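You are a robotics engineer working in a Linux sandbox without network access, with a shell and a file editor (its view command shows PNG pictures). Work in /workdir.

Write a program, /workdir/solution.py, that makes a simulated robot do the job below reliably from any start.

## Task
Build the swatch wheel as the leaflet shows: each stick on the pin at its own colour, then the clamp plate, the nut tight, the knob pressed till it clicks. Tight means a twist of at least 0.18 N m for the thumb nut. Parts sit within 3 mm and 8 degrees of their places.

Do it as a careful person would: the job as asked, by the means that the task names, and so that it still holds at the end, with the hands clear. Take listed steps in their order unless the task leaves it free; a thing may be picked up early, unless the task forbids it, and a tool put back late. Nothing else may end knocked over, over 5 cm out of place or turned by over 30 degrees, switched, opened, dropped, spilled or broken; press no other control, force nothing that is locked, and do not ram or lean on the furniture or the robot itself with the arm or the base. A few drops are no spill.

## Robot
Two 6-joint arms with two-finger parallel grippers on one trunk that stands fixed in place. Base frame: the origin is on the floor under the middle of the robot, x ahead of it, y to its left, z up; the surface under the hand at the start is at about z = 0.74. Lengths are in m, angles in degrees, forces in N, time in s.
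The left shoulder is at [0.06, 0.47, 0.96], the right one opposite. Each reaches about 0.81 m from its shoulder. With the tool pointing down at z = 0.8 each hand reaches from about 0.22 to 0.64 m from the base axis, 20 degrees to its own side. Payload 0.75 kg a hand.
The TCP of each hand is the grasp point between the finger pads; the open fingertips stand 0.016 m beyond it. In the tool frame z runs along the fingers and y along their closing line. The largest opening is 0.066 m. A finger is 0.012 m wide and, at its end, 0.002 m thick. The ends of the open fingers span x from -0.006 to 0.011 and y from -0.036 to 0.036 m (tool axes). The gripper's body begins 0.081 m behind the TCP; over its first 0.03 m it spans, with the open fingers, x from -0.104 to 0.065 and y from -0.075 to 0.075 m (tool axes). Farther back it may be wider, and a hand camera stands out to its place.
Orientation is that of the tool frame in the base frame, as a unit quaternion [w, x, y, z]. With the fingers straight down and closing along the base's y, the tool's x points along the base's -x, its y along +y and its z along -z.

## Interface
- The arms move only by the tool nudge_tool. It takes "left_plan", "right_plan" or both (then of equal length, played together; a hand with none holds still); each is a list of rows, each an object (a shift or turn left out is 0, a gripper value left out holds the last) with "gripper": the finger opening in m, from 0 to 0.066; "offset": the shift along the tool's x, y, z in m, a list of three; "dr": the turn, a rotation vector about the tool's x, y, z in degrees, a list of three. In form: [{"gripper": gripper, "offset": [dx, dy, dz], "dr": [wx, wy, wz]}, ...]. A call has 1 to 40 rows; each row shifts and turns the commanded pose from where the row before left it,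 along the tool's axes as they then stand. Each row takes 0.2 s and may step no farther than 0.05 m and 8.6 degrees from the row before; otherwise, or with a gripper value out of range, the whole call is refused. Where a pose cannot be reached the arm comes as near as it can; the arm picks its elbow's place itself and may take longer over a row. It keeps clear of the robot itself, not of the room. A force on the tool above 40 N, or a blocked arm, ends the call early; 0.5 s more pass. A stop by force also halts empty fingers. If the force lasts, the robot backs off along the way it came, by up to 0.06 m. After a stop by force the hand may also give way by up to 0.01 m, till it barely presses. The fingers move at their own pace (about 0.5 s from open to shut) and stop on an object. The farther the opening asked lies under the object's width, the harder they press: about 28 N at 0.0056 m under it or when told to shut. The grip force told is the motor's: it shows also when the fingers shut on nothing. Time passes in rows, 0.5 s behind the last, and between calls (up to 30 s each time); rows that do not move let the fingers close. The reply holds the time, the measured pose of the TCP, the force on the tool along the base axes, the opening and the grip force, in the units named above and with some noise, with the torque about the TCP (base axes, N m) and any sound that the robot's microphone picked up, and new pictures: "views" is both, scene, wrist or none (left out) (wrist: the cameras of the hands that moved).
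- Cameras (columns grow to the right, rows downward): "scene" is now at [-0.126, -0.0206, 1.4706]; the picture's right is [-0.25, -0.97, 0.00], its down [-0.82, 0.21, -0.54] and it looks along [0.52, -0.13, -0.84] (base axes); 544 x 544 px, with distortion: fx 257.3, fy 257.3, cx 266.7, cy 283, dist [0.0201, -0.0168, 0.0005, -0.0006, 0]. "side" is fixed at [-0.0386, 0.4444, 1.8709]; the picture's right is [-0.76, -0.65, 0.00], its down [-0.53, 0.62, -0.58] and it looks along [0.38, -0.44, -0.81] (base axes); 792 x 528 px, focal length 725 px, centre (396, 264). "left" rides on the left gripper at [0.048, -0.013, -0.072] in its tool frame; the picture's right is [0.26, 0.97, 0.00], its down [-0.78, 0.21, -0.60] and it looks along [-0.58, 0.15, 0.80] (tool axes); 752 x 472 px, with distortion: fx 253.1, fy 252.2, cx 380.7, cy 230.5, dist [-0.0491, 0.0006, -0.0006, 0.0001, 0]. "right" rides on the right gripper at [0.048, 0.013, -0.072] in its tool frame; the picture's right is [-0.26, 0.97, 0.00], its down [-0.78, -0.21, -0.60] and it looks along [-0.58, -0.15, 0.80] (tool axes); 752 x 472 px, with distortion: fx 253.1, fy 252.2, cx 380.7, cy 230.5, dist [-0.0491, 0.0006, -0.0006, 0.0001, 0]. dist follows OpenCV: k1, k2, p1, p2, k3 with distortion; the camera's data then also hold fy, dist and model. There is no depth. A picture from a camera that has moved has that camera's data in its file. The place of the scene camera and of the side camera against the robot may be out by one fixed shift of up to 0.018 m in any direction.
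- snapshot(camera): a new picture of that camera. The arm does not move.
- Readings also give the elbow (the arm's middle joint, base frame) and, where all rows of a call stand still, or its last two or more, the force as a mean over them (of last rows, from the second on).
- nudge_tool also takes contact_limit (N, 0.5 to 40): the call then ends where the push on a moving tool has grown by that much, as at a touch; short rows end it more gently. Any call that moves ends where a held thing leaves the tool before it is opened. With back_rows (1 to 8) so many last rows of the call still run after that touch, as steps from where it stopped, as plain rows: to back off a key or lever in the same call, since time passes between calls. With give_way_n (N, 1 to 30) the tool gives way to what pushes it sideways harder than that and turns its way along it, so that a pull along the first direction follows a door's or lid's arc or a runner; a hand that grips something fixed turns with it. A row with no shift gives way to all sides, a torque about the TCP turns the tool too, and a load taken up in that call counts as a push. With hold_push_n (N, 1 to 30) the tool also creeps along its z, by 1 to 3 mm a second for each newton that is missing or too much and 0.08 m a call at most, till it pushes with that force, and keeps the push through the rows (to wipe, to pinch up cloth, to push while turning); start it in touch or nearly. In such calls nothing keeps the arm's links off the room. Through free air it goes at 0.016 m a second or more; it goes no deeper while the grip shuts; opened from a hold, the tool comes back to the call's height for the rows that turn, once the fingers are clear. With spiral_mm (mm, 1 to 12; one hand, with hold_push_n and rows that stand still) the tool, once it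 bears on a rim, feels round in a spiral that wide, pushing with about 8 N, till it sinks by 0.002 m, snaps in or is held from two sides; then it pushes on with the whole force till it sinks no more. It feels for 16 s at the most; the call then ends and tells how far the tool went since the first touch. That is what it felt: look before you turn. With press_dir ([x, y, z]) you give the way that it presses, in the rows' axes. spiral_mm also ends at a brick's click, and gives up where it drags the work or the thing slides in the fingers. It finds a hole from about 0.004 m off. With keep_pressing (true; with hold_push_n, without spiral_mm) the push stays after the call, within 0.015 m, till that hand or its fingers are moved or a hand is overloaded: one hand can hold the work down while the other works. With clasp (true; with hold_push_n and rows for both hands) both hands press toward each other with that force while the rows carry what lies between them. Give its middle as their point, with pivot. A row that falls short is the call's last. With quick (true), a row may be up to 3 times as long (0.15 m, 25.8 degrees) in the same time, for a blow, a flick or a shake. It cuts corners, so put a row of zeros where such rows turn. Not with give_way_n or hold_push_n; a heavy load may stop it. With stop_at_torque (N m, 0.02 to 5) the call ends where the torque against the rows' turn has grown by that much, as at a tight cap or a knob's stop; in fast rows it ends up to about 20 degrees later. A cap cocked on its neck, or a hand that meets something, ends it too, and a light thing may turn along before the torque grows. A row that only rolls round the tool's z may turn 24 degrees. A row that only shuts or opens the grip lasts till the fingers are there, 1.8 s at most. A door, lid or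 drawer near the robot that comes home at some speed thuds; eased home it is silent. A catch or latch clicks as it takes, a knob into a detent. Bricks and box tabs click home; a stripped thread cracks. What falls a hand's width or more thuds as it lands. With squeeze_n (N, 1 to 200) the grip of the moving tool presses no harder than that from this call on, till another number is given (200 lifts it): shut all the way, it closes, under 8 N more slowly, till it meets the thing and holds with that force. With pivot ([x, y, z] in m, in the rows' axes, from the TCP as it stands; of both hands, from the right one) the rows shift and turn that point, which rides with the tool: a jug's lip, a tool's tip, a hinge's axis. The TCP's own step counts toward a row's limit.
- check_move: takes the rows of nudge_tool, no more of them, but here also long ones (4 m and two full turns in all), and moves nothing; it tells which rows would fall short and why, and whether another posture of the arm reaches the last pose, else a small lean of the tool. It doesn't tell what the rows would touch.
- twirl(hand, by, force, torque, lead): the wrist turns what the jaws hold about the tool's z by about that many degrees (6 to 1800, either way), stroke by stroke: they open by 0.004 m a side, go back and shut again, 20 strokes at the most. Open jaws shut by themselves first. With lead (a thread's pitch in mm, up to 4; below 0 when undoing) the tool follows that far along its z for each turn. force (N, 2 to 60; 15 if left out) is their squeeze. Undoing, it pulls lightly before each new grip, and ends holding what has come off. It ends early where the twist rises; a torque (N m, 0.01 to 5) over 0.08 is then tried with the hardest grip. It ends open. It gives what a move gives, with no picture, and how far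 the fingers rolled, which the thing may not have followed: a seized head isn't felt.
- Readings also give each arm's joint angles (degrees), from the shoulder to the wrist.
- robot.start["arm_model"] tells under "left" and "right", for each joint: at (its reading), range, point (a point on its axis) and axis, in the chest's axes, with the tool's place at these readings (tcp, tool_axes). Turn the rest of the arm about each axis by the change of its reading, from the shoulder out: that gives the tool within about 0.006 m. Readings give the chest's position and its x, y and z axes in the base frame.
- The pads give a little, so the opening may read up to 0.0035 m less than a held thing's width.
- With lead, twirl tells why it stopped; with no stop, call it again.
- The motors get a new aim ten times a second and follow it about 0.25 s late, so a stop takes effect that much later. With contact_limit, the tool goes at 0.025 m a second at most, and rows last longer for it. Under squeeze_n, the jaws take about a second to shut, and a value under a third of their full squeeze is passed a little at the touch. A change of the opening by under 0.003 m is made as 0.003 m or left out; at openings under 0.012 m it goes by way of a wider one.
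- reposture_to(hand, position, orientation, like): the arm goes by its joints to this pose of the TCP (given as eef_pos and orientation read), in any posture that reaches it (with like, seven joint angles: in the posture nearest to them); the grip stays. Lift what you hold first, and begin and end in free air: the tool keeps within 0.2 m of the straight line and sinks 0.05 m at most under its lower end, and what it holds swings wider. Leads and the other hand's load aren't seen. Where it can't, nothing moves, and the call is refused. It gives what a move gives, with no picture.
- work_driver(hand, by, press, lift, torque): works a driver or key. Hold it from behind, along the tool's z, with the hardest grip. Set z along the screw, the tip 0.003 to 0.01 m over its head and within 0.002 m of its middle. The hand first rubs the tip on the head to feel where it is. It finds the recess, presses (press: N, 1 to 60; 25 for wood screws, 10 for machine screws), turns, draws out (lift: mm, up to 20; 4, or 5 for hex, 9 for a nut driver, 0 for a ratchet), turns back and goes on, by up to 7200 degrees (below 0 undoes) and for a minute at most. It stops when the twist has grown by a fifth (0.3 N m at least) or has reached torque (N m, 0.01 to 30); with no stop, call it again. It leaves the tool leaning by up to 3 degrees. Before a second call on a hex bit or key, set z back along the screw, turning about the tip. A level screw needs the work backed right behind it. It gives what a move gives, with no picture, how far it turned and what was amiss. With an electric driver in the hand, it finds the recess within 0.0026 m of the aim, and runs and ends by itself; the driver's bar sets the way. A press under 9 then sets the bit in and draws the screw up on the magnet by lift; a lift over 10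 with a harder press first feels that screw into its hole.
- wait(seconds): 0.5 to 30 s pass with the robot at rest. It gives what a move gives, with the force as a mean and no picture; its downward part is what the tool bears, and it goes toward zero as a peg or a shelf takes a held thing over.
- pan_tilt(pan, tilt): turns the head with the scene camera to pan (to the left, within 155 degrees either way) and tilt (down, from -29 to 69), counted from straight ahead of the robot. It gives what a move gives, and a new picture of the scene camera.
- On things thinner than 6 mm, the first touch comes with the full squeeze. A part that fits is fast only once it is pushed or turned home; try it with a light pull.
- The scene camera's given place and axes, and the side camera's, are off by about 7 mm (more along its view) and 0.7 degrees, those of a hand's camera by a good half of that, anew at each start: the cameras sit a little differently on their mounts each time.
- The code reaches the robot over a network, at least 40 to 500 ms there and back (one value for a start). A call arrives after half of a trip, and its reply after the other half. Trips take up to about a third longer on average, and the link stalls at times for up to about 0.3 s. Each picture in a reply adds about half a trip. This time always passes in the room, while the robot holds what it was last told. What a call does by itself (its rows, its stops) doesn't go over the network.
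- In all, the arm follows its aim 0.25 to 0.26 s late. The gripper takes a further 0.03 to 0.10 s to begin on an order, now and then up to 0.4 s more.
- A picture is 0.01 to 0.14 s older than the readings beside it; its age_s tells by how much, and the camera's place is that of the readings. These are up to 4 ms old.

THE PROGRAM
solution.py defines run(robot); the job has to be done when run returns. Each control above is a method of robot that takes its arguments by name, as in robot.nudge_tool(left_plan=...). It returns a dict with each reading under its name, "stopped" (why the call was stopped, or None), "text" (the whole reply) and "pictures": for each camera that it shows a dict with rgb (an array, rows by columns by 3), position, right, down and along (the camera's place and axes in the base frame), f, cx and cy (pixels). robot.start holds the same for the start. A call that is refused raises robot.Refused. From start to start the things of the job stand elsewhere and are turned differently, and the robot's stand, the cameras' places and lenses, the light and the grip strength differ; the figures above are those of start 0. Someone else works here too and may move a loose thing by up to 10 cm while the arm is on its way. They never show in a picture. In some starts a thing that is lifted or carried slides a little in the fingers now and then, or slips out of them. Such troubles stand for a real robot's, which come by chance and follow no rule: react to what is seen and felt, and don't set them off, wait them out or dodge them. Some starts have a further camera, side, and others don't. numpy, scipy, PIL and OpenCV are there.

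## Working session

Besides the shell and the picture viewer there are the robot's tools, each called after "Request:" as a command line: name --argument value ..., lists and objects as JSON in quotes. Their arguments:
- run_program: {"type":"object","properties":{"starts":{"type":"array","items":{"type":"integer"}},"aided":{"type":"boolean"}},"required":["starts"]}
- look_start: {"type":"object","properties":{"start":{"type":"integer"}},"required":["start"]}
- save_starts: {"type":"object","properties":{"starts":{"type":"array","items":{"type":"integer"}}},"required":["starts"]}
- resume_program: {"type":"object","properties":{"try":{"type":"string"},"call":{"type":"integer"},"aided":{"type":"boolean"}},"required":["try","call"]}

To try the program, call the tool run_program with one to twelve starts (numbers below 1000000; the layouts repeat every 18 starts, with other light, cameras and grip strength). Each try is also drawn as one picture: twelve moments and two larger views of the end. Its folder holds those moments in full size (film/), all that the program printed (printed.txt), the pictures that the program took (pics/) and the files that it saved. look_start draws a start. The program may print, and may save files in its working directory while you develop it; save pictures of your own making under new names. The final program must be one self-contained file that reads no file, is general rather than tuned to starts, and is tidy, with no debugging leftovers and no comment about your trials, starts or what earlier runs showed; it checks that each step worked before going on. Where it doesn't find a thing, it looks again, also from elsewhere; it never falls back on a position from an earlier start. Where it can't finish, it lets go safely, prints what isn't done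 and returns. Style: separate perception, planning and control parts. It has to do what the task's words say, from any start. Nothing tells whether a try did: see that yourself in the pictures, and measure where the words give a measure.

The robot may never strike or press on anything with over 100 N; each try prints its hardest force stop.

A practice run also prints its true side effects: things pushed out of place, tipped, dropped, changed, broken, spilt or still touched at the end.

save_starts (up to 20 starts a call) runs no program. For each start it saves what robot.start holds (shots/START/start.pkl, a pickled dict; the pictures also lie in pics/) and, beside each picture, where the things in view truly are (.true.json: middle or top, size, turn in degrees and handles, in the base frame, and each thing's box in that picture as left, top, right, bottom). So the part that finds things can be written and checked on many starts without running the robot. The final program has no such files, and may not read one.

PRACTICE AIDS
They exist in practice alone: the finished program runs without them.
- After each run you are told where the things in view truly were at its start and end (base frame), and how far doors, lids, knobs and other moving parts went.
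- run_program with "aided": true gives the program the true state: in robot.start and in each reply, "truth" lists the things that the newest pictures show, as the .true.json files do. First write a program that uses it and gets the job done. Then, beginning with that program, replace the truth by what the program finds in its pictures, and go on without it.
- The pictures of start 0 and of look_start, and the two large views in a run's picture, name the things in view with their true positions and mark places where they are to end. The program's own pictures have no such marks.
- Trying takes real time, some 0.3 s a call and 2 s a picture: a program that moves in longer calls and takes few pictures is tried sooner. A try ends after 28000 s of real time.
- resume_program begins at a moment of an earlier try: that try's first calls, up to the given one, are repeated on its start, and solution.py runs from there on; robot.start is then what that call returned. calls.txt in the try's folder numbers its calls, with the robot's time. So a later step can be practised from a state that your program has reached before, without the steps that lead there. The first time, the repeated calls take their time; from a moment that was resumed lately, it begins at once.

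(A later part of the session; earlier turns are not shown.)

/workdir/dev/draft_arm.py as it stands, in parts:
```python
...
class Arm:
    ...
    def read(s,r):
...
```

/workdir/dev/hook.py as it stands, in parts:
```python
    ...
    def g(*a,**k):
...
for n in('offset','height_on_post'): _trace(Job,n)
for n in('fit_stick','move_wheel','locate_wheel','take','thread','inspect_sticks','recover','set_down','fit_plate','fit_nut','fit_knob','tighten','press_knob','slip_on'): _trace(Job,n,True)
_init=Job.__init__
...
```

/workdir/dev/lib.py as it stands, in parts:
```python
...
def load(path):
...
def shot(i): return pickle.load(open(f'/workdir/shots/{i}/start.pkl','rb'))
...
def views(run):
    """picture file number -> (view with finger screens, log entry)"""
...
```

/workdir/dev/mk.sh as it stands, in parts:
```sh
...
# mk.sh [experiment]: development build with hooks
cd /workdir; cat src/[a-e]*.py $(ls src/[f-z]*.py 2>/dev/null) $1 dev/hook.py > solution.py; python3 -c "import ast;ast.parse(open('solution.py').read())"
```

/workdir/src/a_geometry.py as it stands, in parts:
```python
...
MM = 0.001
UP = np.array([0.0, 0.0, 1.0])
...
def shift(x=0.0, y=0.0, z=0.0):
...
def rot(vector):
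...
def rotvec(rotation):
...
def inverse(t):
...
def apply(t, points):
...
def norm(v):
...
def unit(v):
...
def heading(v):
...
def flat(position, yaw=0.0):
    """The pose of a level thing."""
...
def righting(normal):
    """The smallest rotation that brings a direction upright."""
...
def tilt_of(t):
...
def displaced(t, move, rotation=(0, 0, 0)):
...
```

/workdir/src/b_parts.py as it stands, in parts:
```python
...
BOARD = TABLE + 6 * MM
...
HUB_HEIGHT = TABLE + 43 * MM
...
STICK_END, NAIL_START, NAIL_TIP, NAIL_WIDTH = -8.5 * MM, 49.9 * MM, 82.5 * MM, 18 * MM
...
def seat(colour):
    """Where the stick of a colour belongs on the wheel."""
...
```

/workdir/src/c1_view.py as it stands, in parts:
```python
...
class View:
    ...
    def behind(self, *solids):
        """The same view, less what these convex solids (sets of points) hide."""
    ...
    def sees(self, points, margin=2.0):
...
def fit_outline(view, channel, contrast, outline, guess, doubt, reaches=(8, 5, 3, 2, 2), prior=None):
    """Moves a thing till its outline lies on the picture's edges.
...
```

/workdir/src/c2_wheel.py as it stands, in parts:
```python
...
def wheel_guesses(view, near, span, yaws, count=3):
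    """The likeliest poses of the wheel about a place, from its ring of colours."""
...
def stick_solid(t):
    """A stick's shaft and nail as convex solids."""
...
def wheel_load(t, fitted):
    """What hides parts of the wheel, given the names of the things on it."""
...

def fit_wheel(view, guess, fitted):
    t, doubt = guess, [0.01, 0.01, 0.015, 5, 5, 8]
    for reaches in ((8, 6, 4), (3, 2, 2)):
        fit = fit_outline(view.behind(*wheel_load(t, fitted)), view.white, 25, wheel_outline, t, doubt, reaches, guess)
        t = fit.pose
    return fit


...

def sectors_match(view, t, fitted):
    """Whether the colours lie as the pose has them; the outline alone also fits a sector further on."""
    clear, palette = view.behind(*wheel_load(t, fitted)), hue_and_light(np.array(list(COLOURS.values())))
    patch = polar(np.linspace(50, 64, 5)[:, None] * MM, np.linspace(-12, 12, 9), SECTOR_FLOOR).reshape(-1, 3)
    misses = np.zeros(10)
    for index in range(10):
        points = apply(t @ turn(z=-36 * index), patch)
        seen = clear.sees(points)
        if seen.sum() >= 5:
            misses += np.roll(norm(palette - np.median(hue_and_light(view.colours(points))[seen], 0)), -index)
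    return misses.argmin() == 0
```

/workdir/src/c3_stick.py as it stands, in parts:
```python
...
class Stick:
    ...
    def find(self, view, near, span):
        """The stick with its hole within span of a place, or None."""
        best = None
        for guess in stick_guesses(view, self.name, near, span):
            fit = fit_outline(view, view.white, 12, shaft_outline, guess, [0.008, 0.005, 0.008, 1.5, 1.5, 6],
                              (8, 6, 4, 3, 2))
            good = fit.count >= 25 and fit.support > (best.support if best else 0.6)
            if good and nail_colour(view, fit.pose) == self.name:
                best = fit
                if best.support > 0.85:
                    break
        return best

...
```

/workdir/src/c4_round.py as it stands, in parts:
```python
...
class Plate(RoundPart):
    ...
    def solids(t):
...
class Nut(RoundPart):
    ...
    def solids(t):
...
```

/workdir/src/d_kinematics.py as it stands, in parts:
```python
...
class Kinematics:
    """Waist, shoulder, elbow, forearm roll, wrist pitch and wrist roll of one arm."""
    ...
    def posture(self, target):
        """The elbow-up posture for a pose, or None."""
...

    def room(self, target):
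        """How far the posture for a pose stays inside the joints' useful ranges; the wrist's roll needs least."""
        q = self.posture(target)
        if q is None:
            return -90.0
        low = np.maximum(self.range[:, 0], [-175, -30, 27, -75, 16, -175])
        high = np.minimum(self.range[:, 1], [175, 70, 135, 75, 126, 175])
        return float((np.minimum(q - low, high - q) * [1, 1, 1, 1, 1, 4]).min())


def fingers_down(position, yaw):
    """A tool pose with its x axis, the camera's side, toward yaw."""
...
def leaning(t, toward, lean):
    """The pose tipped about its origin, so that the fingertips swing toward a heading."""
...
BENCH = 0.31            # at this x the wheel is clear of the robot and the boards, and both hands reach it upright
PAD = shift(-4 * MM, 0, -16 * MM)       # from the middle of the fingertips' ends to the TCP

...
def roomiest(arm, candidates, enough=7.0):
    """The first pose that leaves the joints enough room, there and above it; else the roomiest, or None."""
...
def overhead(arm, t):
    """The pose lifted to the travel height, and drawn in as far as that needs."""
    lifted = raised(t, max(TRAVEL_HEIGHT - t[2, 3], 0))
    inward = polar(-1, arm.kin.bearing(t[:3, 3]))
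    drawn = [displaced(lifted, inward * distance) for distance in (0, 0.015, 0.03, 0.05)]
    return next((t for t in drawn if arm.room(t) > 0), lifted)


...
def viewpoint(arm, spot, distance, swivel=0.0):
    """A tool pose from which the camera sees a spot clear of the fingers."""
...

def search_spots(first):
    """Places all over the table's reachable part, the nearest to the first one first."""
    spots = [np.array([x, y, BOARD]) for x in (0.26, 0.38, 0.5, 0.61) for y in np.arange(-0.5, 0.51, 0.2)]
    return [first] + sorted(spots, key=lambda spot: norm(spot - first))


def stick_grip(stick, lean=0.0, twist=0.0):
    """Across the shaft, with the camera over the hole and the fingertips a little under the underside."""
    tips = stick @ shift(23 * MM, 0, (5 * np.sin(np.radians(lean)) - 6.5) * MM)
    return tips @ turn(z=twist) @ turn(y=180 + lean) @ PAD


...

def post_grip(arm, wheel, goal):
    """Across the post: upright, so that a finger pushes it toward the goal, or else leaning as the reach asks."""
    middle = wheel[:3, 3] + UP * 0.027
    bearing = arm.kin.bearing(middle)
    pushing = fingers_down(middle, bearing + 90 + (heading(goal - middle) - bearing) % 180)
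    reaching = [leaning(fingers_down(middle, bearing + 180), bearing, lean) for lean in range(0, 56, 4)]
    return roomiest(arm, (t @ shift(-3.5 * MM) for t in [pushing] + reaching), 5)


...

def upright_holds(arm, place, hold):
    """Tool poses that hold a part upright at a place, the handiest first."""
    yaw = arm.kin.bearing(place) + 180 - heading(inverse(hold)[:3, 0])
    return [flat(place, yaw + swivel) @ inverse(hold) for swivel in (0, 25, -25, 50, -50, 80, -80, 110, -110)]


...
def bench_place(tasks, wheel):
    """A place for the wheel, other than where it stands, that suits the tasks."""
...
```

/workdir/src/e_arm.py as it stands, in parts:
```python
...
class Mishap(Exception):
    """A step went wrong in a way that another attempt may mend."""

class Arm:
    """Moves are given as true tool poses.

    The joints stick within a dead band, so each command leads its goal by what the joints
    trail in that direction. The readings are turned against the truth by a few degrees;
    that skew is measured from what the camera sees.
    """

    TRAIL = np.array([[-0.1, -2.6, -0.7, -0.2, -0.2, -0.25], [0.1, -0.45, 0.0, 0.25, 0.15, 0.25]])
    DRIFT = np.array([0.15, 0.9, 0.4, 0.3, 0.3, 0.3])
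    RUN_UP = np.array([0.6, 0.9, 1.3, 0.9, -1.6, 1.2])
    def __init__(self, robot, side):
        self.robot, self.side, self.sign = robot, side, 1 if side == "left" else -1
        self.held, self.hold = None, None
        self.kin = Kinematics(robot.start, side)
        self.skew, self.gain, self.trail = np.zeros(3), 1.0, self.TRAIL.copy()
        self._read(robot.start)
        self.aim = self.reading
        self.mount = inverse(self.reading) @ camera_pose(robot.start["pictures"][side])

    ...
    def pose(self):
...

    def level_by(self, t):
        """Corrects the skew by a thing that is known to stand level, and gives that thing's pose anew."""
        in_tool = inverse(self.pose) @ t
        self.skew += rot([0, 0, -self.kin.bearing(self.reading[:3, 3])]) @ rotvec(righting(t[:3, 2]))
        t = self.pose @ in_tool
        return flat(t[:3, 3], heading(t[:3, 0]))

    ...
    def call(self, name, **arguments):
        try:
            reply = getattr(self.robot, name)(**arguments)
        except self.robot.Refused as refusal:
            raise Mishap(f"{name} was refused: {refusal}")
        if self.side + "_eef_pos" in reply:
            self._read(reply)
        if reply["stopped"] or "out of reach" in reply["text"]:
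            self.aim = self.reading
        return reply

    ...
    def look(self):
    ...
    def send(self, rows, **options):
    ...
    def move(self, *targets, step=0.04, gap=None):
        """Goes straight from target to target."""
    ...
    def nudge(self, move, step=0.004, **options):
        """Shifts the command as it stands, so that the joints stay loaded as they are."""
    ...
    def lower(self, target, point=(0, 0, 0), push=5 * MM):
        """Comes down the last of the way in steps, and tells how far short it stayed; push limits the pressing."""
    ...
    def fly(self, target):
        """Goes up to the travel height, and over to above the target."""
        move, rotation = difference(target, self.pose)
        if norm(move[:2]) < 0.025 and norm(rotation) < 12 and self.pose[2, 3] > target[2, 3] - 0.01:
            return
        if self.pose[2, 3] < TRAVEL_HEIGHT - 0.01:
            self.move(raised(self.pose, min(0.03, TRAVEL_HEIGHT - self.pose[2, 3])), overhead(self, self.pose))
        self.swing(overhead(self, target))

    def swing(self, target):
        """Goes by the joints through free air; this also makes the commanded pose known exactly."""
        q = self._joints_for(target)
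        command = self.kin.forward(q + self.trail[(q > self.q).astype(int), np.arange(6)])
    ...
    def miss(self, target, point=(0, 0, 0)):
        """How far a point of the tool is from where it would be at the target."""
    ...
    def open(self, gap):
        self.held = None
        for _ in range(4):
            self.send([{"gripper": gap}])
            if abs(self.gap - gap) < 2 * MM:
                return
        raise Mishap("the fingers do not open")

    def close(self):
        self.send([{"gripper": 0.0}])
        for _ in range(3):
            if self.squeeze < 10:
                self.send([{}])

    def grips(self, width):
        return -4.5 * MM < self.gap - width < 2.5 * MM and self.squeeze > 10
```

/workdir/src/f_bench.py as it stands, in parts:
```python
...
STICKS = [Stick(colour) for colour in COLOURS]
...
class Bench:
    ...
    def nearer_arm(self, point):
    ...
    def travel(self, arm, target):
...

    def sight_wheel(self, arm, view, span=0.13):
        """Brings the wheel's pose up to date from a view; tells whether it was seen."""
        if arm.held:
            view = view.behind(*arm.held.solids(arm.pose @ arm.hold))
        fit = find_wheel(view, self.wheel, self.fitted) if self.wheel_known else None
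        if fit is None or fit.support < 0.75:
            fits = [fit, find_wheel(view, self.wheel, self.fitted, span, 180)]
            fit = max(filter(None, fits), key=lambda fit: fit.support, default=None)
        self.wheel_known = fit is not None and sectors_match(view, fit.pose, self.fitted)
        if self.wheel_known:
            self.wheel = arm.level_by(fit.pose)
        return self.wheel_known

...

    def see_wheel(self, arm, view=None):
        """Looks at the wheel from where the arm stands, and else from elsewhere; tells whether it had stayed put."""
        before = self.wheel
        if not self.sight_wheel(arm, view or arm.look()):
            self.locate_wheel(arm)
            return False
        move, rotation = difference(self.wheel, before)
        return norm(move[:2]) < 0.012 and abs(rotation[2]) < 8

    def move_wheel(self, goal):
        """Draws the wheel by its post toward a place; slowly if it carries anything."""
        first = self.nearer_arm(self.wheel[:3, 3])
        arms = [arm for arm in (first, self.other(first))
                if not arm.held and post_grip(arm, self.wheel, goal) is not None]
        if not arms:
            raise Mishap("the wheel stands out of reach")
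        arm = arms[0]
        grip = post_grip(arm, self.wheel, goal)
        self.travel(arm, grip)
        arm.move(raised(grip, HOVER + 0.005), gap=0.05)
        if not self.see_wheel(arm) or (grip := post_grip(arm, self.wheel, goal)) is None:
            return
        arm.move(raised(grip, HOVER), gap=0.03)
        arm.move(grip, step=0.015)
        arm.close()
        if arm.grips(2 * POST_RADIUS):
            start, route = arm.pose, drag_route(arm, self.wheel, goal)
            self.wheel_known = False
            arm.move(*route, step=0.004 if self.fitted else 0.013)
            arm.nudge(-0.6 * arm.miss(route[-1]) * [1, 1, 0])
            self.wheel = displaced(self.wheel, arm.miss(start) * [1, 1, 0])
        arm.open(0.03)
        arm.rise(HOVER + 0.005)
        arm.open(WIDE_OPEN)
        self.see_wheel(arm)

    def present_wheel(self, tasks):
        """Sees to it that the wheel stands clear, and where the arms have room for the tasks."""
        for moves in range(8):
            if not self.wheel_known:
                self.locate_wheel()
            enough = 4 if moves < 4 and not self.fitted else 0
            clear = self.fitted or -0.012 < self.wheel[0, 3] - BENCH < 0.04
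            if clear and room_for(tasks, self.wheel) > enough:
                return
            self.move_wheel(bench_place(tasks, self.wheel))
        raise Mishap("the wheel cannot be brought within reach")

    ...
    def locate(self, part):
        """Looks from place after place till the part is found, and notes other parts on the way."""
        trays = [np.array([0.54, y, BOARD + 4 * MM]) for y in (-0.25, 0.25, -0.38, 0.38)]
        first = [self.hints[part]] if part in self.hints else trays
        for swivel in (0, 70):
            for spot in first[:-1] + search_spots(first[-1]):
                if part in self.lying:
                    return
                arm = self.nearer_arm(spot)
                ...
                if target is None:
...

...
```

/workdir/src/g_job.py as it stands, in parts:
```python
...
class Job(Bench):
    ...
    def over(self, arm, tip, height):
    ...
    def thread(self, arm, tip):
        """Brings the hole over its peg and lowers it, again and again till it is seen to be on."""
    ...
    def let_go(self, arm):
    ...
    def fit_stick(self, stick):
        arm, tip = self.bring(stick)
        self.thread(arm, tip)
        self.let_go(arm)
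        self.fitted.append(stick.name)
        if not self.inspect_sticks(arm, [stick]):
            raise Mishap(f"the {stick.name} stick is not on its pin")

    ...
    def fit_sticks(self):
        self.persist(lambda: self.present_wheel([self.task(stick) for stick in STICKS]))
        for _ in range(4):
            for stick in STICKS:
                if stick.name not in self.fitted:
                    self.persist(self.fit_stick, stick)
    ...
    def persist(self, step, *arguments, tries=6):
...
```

View /workdir/v/a.png

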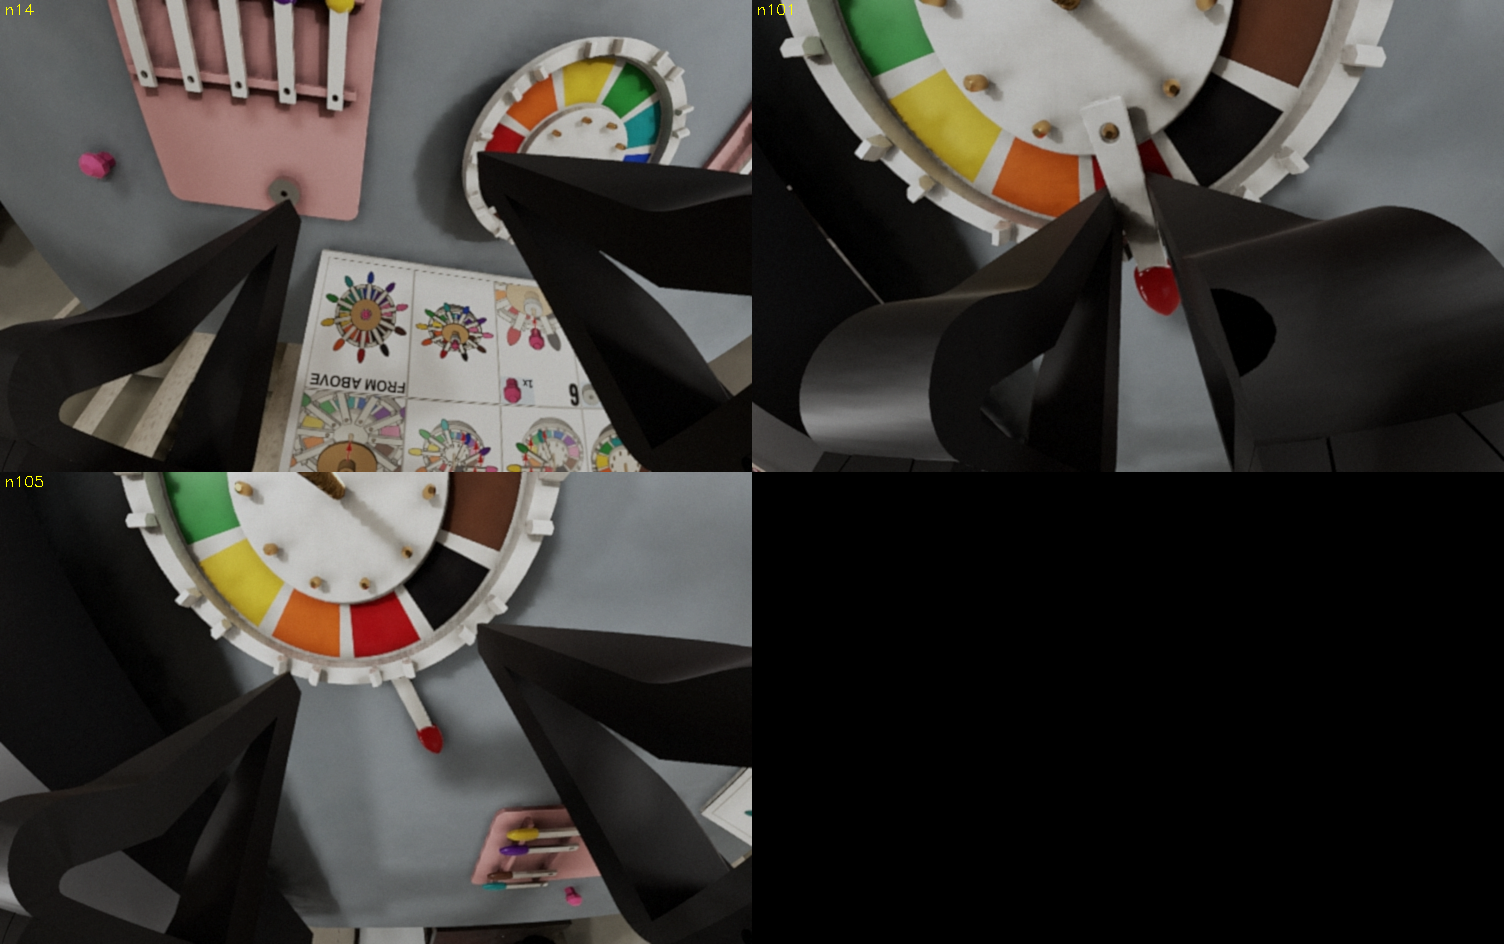

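```bash
cd /workdir && cat > dev/w11.py <<'E'
exec(open('/workdir/dev/lib.py').read())
# tilt of the true tool against its reading, from wheel fits, against the wrist roll
for run in sys.argv[1:]:
    V=views(run); L=pickle.load(open(run+'/log.pkl','rb')); R={'left':[],'right':[]}
    for k,(f,e) in V.src.items():
        nx=[x for x in L if x['n']>e['n']]
        if not nx or e['pose'][0,3]>0.42 or e['n']<30: continue
        v=V[k]
        if e['held']: v=v.behind(*stick_solid(e['pose']@e['hold']))
        fit=fit_wheel(v,nx[0]['wheel'],e['fitted']); fit=fit_wheel(v,fit.pose,e['fitted'])
        if fit.support<0.8 or fit.count<80: continue
        w=e['reading']@inverse(e['pose'])@fit.pose
        b=heading(e['reading'][:3,3]-[0.06,0.47*(1 if e['side']=='left' else -1),0])
        s=rot([0,0,-b])@rotvec(righting(w[:3,2]))
        ww=displaced(e['reading'],0,rot([0,0,b])@s)@inverse(e['pose'])@fit.pose
        R[e['side']].append((e['n'],e['q'][5],e['q'][1],e['pose'][2,3]*1e3,s[0],s[1],fit.count,*(ww[:3,3]*1e3),fit.doubt[3],fit.doubt[4]))
    for side,r in R.items():
        r=np.array(r); a=np.radians(r[:,1]); z=r[:,4]+1j*r[:,5]
        A=np.stack([np.ones(len(a)),np.exp(1j*a)],1); c=np.linalg.lstsq(A,z,rcond=None)[0]
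        print(run,side,'fixed',np.round(c[0],2),'rolling',np.round(c[1],2),'resid %.2f'%np.abs(z-A@c).std(),'rms %.2f'%np.sqrt((np.abs(z-A@c)**2).mean()),'plain rms %.2f'%np.sqrt((np.abs(z-z.mean())**2).mean()))
        if 'start0' in run and side=='right': print(np.round(r,1))
E
python3 dev/w11.py runs/013_start0 runs/013_start7 runs/012_start4
```

```text
runs/013_start0 left fixed (0.35-2.35j) rolling (-0.18+0.64j) resid 0.32 rms 0.57 plain rms 0.82
runs/013_start0 right fixed (-1.47+2.31j) rolling (0.04+0.01j) resid 0.53 rms 0.85 plain rms 0.85
[[  54.    -0.5   29.4  897.3   -1.4    1.7  152.   543.8  -99.8  784.1    0.3    0.3]
 [  82.     1.6   43.2  850.3   -1.6    1.8  297.   312.3    1.   784.3    0.2    0.1]
 [  97.   126.5   35.1  805.2   -0.6    2.1  125.   312.     1.1  785.5    0.2    0.2]
 [ 101.   130.2   37.2  797.2   -1.1    2.   111.   312.     1.2  785.     0.1    0.2]
 [ 105.   131.1   33.5  832.4   -1.5    2.2  138.   311.6    1.1  784.8    0.2    0.2]
 [ 108.    -0.7   39.6  906.7   -1.8    1.6  288.   312.4    1.7  783.9    0.2    0.2]
 [ 110.   -90.3   39.1  904.3   -1.1    2.3  276.   312.2    1.1  784.     0.3    0.3]
 [ 112.    88.7   37.6  904.    -2.3    2.   287.   312.2    0.1  783.9    0.2    0.2]
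 [ 115.    -1.3   38.5  898.9   -1.6    1.6  314.   312.5    1.7  784.4    0.2    0.2]
 [ 127.   128.5   30.3  874.9   -3.3    4.4  120.   311.2   -4.1  783.9    0.5    0.5]
 [ 129.   129.9   35.7  810.1   -1.1    2.   121.   311.1    1.1  784.8    0.2    0.3]
 [ 133.   131.1   37.7  800.7   -1.3    1.9  119.   311.2    1.2  784.4    0.1    0.2]
 [ 137.   131.6   34.3  835.1   -1.6    2.2  137.   311.1    1.2  784.4    0.2    0.3]
 [ 178.  -151.9   29.7  876.2   -1.9    2.3  118.   312.2    1.8  784.3    0.5    0.3]
 [ 227.   -77.3   44.9  873.2   -1.1    2.3  122.   311.9    1.8  783.9    0.3    0.6]
 [ 229.   -73.2   48.2  802.7   -1.6    2.6  111.   312.6    1.9  784.1    0.3    0.3]
 [ 236.   -73.4   49.1  794.3   -1.6    2.6  105.   312.5    1.7  784.5    0.2    0.2]
 [ 240.   -73.5   46.3  827.5   -1.4    2.6  126.   312.6    1.7  784.4    0.3    0.4]
 [ 277.   -10.4   57.   872.9   -0.8    3.   118.   312.1   -1.3  785.2    0.8    0.5]
 [ 278.   -10.4   57.   872.9   -0.8    3.1  117.   312.1   -1.4  785.2    0.8    0.5]
 [ 288.    -6.8   56.9  832.    -1.2    2.4  120.   312.9   -0.4  785.     0.3    0.2]]
runs/013_start7 left fixed (2.1+1.81j) rolling (0.12+0j) resid 0.34 rms 0.54 plain rms 0.55
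runs/013_start7 right fixed (1.3-1.52j) rolling (-0.19-0.09j) resid 0.23 rms 0.44 plain rms 0.49
runs/012_start4 left fixed (0.14+1.96j) rolling (-0.12-0.16j) resid 0.31 rms 0.52 plain rms 0.56
runs/012_start4 right fixed (-0.36+0.11j) rolling (-0.04-0.11j) resid 0.14 rms 0.36 plain rms 0.37
```

```bash
cd /workdir && cat > dev/ed.py <<'E'
def sub(p,old,new):
    p='/workdir/'+p; s=open(p).read(); assert old in s,(p,old[:50]); open(p,'w').write(s.replace(old,new))
def cut(p,a,b,new):
    p='/workdir/'+p; s=open(p).read(); i=s.index(a); j=s.index(b,i) if b else len(s); open(p,'w').write(s[:i]+new+s[j:])
E
python3 - <<'E'
exec(open('dev/ed.py').read())
cut('src/c2_wheel.py','def fit_wheel','def sectors_match','''def fit_wheel(view, guess, fitted, tilt):
    t, doubt = guess, [0.01, 0.01, 0.015, tilt, tilt, 8]
    for reaches in ((8, 6, 4), (3, 2, 2)):
        fit = fit_outline(view.behind(*wheel_load(t, fitted)), view.white, 25, wheel_outline, t, doubt, reaches, guess)
        t = fit.pose
    return fit


def find_wheel(view, expected, fitted, tilt, known):
    """The wheel at or about a pose, or None; tilt is how far from level it may seem to be."""
    def guesses():
        if known:
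            yield expected
        for span, swing in ((0.02, 12), (0.13, 180))[not known:]:
            yaws = heading(expected[:3, 0]) + np.arange(-swing, swing + 1, 4)
            for lift in (0, -8 * MM, 8 * MM):
                yield from wheel_guesses(view, expected[:3, 3] + UP * lift, span, yaws)

    best = None
    for guess in guesses():
        fit = fit_wheel(view, guess, fitted, tilt)
        plausible = abs(fit.pose[2, 3] - HUB_HEIGHT) < 0.02 and tilt_of(fit.pose) < 12 and fit.count >= 40
        if plausible and fit.support > (best.support + 0.05 if best else 0.6) and sectors_match(view, fit.pose, fitted):
            best = fit
        if best and best.support > (0.7 if guess is expected else 0.8):
            break
    return best


''')
sub('src/c3_stick.py','''            good = fit.count >= 25 and fit.support > (best.support if best else 0.6)
            if good and nail_colour''','''            whole = view.sees(apply(fit.pose, [(0, 0, 0), (NAIL_START + 0.01, 0, 0)])).all()
            good = whole and fit.count >= 25 and fit.support > (best.support if best else 0.6)
            if good and nail_colour''')
p='src/d_kinematics.py'
sub(p,"    return next((t for t in drawn if arm.room(t) > 0), lifted)","    return max(drawn, key=lambda t: min(round(arm.room(t) / 3), 5))")
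cut(p,'def search_spots','def stick_grip','''def search_spots(near):
    """Places all over the table's reachable part, the nearest first."""
    spots = [np.array([x, y, BOARD]) for x in (0.26, 0.38, 0.5, 0.61) for y in np.arange(-0.5, 0.51, 0.2)]
    return sorted(spots, key=lambda spot: norm(spot - near))


def supply_spots(part):
    """Where the search for a part begins: the sticks are laid out in front of the round parts."""
    return [np.array([0.485 if isinstance(part, Stick) else 0.6, y, BOARD + 4 * MM]) for y in (-0.24, -0.4, 0.18, 0.34)]


''')
sub(p,"tips = stick @ shift(23 * MM, 0, (5 * np.sin(np.radians(lean)) - 6.5) * MM)","tips = stick @ shift(STICK_GRIP, 0, (5 * np.sin(np.radians(lean)) - 6) * MM)")
sub(p,"PAD = shift(","STICK_GRIP = 23 * MM    # from a stick's hole to where it is held\nPAD = shift(")
cut(p,'def post_grip','def upright_holds','''def drag_goal(wheel, place):
    """From between the boards the wheel is first drawn nearly straight back."""
    back, aside = wheel[0, 3] - place[0], place[1] - wheel[1, 3]
    return np.array([place[0], wheel[1, 3] + (np.clip(aside, -back / 4, back / 4) if back > 0.06 else aside), wheel[2, 3]])


def post_grip(arm, wheel, goal):
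    """Across the post so that a finger pushes it toward the goal, as nearly as the reach allows."""
    middle = wheel[:3, 3] + UP * 0.027
    bearing = arm.kin.bearing(middle)
    aside = (heading(goal - middle) - bearing) % 180 - 90
    return roomiest(arm, (leaning(fingers_down(middle, toward + 180), toward, lean) @ shift(-3.5 * MM)
                          for toward in bearing + aside * np.array([1, 0.75, 0.5, 0]) for lean in range(0, 45, 4)), 5)


def drag_route(arm, move):
    """Tool poses along a level line, as far as they can be reached."""
    route = []
    for share in np.linspace(0, 1, int(norm(move) / 0.012) + 2)[1:]:
        t = displaced(arm.pose, move * share * [1, 1, 0])
        if arm.room(t) < 2 and len(route) > 2:
            break
        route.append(t)
    return route


''')
p='src/e_arm.py'
sub(p,"        self.skew, self.gain, self.trail = np.zeros(3), 1.0, self.TRAIL.copy()","        self.skew, self.skew_doubt = np.zeros(3), 5.0\n        self.gain, self.trail = 1.0, self.TRAIL.copy()")
cut(p,'    def level_by','    def room','''    def level_by(self, fit):
        """Corrects the skew by a thing that is known to stand level, and gives that thing's pose anew."""
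        in_tool = inverse(self.pose) @ fit.pose
        self.skew += rot([0, 0, -self.kin.bearing(self.reading[:3, 3])]) @ rotvec(righting(fit.pose[:3, 2]))
        if fit.count >= 200:
            self.skew_doubt = 0.15
        t = self.pose @ in_tool
        return flat(t[:3, 3], heading(t[:3, 0]))

''')
sub(p,'''        self.swing(overhead(self, target))
''','''        try:
            self.swing(overhead(self, target))
        except Refusal:
            self.move(overhead(self, target))
''')
sub(p,'''

class Arm:''','''

class Refusal(Mishap):
    """The robot did not take a call, and nothing moved."""


class Arm:''')
sub(p,'raise Mishap(f"{name} was refused: {refusal}")','raise Refusal(f"{name} was refused: {refusal}") from None')
sub(p,'''            self.send([{"gripper": gap}])
''','''            self.send([{"gripper": gap}])
''')
sub(p,'''        self.send([{"gripper": 0.0}])
''','''        self.send([{"gripper": 0.0}], squeeze_n=200)
''')
sub(p,'''    def grips(self''','''    def ease_grip(self):
        self.send([{}], squeeze_n=5)

    def grips(self''')
p='src/f_bench.py'
cut(p,'    def sight_wheel','    def see_wheel','''    def sight_wheel(self, arm, view):
        """Brings the wheel's pose up to date from a view; tells whether it was seen."""
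        if arm.held:
            view = view.behind(*arm.held.solids(arm.pose @ arm.hold))
        fit = find_wheel(view, self.wheel, self.fitted, arm.skew_doubt, self.wheel_known)
        self.wheel_known = fit is not None
        if self.wheel_known:
            self.wheel = arm.level_by(fit)
        return self.wheel_known

    def locate_wheel(self, arm=None):
        """Looks at the wheel with an arm's camera, and searches for it if it is not where it was."""
        for index, spot in enumerate([self.wheel[:3, 3]] + search_spots(self.wheel[:3, 3])):
            spot = np.r_[spot[:2], self.wheel[2, 3]]
            looker = arm if arm and index == 0 else self.nearer_arm(spot)
            target = viewpoint(looker, spot, 0.21)
            if target is not None:
                self.travel(looker, target)
                self.wheel = flat(spot, heading(self.wheel[:3, 0]))
                if self.sight_wheel(looker, looker.look()):
                    return
        raise Mishap("the wheel is nowhere to be seen")

''')
sub(p,'''            start, route = arm.pose, drag_route(arm, self.wheel, goal)
            self.wheel_known = False
            arm.move(*route, step=0.004 if self.fitted else 0.013)
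            arm.nudge(-0.6 * arm.miss(route[-1]) * [1, 1, 0])
            self.wheel = displaced(self.wheel, arm.miss(start) * [1, 1, 0])
''','''            start, wheel, route = arm.pose, self.wheel, drag_route(arm, goal - self.wheel[:3, 3])
            try:
                arm.move(*route, step=0.004 if self.fitted else 0.013)
                arm.nudge(-0.6 * arm.miss(route[-1]) * [1, 1, 0])
            finally:
                self.wheel, self.wheel_known = displaced(wheel, arm.miss(start) * [1, 1, 0]), False
''')
sub(p,"for moves in range(8):","for moves in range(9):")
sub(p,"moves < 4 and","moves < 6 and")
sub(p,"self.move_wheel(bench_place(tasks, self.wheel))","self.move_wheel(drag_goal(self.wheel, bench_place(tasks, self.wheel)))")
sub(p,'''        trays = [np.array([0.54, y, BOARD + 4 * MM]) for y in (-0.25, 0.25, -0.38, 0.38)]
        first = [self.hints[part]] if part in self.hints else trays
        for swivel in (0, 70):
            for spot in first[:-1] + search_spots(first[-1]):
''','''        first = [self.hints[part]] if part in self.hints else supply_spots(part)
        for swivel in (0, 70):
            for spot in first + search_spots(np.mean(first, 0)):
''')
p='src/g_job.py'
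sub(p,'''        self.thread(arm, tip)
        self.let_go(arm)
''','''        self.thread(arm, tip)
        arm.ease_grip()
        arm.lower(self.over(arm, seat(stick.name), -MM), apply(arm.hold, (STICK_GRIP, 0, 0)), push=2 * MM)
        self.let_go(arm)
''')
sub(p,'''for stick in STICKS]))
''','''for stick in STICKS]))
        for arm in self.arms:
            self.persist(self.locate_wheel, arm)
''')
sub('dev/hook.py',"'fit_stick','move_wheel'","'fit_stick','move_wheel'")
E
dev/mk.sh dev/e8.py; cat > dev/w1.py <<'E'
exec(open('/workdir/dev/lib.py').read())
class A:
    def __init__(s,st,side): s.kin=Kinematics(st,side); s.sign=1 if side=='left' else -1
    def room(s,t): return s.kin.room(t)
st=shot(4); a=A(st,'right')
for x,y in ((0.546,-0.109),(0.57,-0.005),(0.586,0),(0.63,-0.078),(0.65,0),(0.42,0),(0.33,0.02)):
    w=flat([x,y,HUB_HEIGHT]); goal=drag_goal(w,np.array([0.31,0,0])); g=post_grip(a,w,goal)
    if g is None: print(x,y,None); continue
    a.pose=g; r=drag_route(a,goal-w[:3,3]); d=unit(goal-w[:3,3])
    print(x,y,goal,'lean %.0f'%(180-tilt_of(g)),'friction share %.2f'%np.sqrt(1-(d@g[:3,1])**2),np.round(a.kin.posture(g)),'ends',r[-1][:3,3],np.round(a.kin.posture(r[-1])))
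E
python3 dev/w1.py
```

```text
0.546 -0.109 [ 0.31  -0.05   0.783] lean 8 friction share 0.00 [ 35.  61.  38.   5.  75. -42.] ends [ 0.3108 -0.0466  0.8105] [ 58.  34.  90.   3.  49. -20.]
0.57 -0.005 [0.31  0.    0.783] lean 44 friction share 0.20 [ 35.  64.  42.  40.  46. -64.] ends [0.3933 0.0009 0.8124] [ 48.  38.  95.  71.  21. -92.]
0.586 0 [0.31  0.    0.783] lean 44 friction share 0.41 [ 36.  64.  42.  33.  39. -49.] ends [0.467  0.0023 0.8124] [ 45.  44.  83.  52.  19. -67.]
0.63 -0.078 [0.31  0.    0.783] lean 40 friction share 0.18 [ 28.  65.  39.  32.  48. -54.] ends [ 0.4482 -0.031   0.8122] [ 44.  39.  91.  49.  19. -65.]
0.65 0 None
0.42 0 [0.31  0.    0.783] lean 4 friction share 0.00 [ 52.  59.  41.   3.  77. -39.] ends [0.31   0.0035 0.8102] [ 61.  44.  71.   2.  62. -30.]
0.33 0.02 [0.31  0.    0.783] lean 0 friction share 0.00 [ 61.  52.  55.  -0.  73. -74.] ends [0.3075 0.0025 0.81  ] [ 62.  46.  67.  -0.  67. -73.]
```

```bash
cd /workdir && wc -l src/*.py dev/hook.py dev/e8.py && cat dev/mk.sh && cat src/a_geometry.py src/b_parts.py
```

```text
   99 src/a_geometry.py
   43 src/b_parts.py
  212 src/c1_view.py
  105 src/c2_wheel.py
   95 src/c3_stick.py
  140 src/c4_round.py
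  222 src/d_kinematics.py
  248 src/e_arm.py
  233 src/f_bench.py
  137 src/g_job.py
   57 dev/hook.py
   24 dev/e8.py
 1615 total
#!/bin/bash
# mk.sh [experiment]: development build with hooks
cd /workdir; cat src/[a-e]*.py $(ls src/[f-z]*.py 2>/dev/null) $1 dev/hook.py > solution.py; python3 -c "import ast;ast.parse(open('solution.py').read())"
import copy
from contextlib import suppress
from typing import NamedTuple

import cv2
import numpy as np
from scipy.spatial.transform import Rotation

MM = 0.001
UP = np.array([0.0, 0.0, 1.0])


# ======================================================================================
# Geometry: poses are 4 x 4 matrices, lengths in metres, angles in degrees
# ======================================================================================

def pose(rotation=np.eye(3), position=(0, 0, 0)):
    t = np.eye(4)
    t[:3, :3], t[:3, 3] = rotation, position
    return t


def shift(x=0.0, y=0.0, z=0.0):
    return pose(position=(x, y, z))


def rot(vector):
    return Rotation.from_rotvec(vector, degrees=True).as_matrix()


def turn(x=0.0, y=0.0, z=0.0):
    return pose(rot([x, y, z]))


def rotvec(rotation):
    return Rotation.from_matrix(rotation[:3, :3]).as_rotvec(degrees=True)


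def inverse(t):
    return pose(t[:3, :3].T, -t[:3, :3].T @ t[:3, 3])


def apply(t, points):
    return np.asarray(points, float) @ t[:3, :3].T + t[:3, 3]


def norm(v):
    return np.linalg.norm(v, axis=-1)


def unit(v):
    return v / np.maximum(norm(v), 1e-12)[..., None]


def wrap(angle):
    return (angle + 180.0) % 360.0 - 180.0


def heading(v):
    return float(np.degrees(np.arctan2(v[1], v[0])))


def polar(radius, angle, z=0.0):
    radius, angle, z = np.broadcast_arrays(radius, np.radians(angle), z)
    return np.stack([radius * np.cos(angle), radius * np.sin(angle), z], -1).astype(float)


def flat(position, yaw=0.0):
    """The pose of a level thing."""
    return pose(rot([0, 0, yaw]), position)


def righting(normal):
    """The smallest rotation that brings a direction upright."""
    axis = np.cross(normal, UP)
    return rot(unit(axis) * np.degrees(np.arctan2(norm(axis), normal[2])))


def tilt_of(t):
    return float(np.degrees(np.arccos(np.clip(t[2, 2], -1, 1))))


def difference(a, b):
    """Shift and rotation vector, in the base axes, that lead from pose b to pose a."""
    return a[:3, 3] - b[:3, 3], rotvec(a[:3, :3] @ b[:3, :3].T)


def displaced(t, move, rotation=(0, 0, 0)):
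    return pose(rot(rotation) @ t[:3, :3], t[:3, 3] + move)


def raised(t, height):
    return displaced(t, UP * height)


def quaternion_pose(position, q):
    return pose(Rotation.from_quat([q[1], q[2], q[3], q[0]]).as_matrix(), position)




# ======================================================================================
# The parts and the hand, each in its own frame
# ======================================================================================

TABLE = 0.74
BOARD = TABLE + 6 * MM
RAILS = TABLE + 16 * MM

# The wheel's origin is the middle of the hub's top; x points at the red sector, and the
# other colours follow clockwise. The leaflet puts the sticks on in this order, five a step.
COLOURS = {
    "red": (190, 20, 30), "orange": (235, 110, 25), "yellow": (235, 205, 40), "green": (40, 150, 60),
    "teal": (20, 150, 145), "blue": (25, 65, 185), "purple": (95, 30, 135), "pink": (235, 105, 165),
    "brown": (95, 50, 35), "black": (30, 30, 30),
}
HUB_HEIGHT = TABLE + 43 * MM
HUB_RADIUS, RIM_INNER, RIM_OUTER = 38.8 * MM, 70.1 * MM, 79 * MM
SECTOR_FLOOR, SECTOR_INNER, SECTOR_OUTER, SECTOR_HALF = -8.1 * MM, 41.4 * MM, 68 * MM, 15.0
PIN_CIRCLE, PIN_HEIGHT = 32 * MM, 7.5 * MM
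POST_RADIUS, POST_HEIGHT = 3 * MM, 46 * MM

# A stick's origin is the middle of its hole on the underside; x points at the nail.
STICK_WIDTH, STICK_THICKNESS, STICK_HOLE = 11.3 * MM, 3 * MM, 2.75 * MM
STICK_END, NAIL_START, NAIL_TIP, NAIL_WIDTH = -8.5 * MM, 49.9 * MM, 82.5 * MM, 18 * MM

# The round parts have their origins in the middle of their undersides.
PLATE_RADIUS, PLATE_THICKNESS, BOSS_RADIUS, PLATE_HEIGHT = 40 * MM, 7.5 * MM, 11 * MM, 19.5 * MM
NUT_RADIUS, NUT_HEIGHT, BORE = 14 * MM, 12 * MM, 3 * MM
KNOB_RADIUS, KNOB_GIRDLE, KNOB_TOP_RADIUS, KNOB_HEIGHT, KNOB_STEM = 12.4 * MM, 17.5 * MM, 6 * MM, 24 * MM, 8 * MM

# A finger, from the inner face of the one on the tool's +y side: the tip's corners on the camera's
# side and on the far side, and the directions of the two edges that rise from them.
TIP_NEAR, TIP_FAR = np.array([8.8, 0, 16]) * MM, np.array([-0.9, 0, 16]) * MM
TIP_THICKNESS = np.array([0, 2.39, 0]) * MM
EDGE_NEAR, EDGE_FAR = np.array([5.81, 13.49, -30]) * MM, np.array([-11.1, 3.12, -30]) * MM
WIDE_OPEN = 0.066


def seat(colour):
    """Where the stick of a colour belongs on the wheel."""
    return turn(z=-36.0 * list(COLOURS).index(colour)) @ shift(PIN_CIRCLE)
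```

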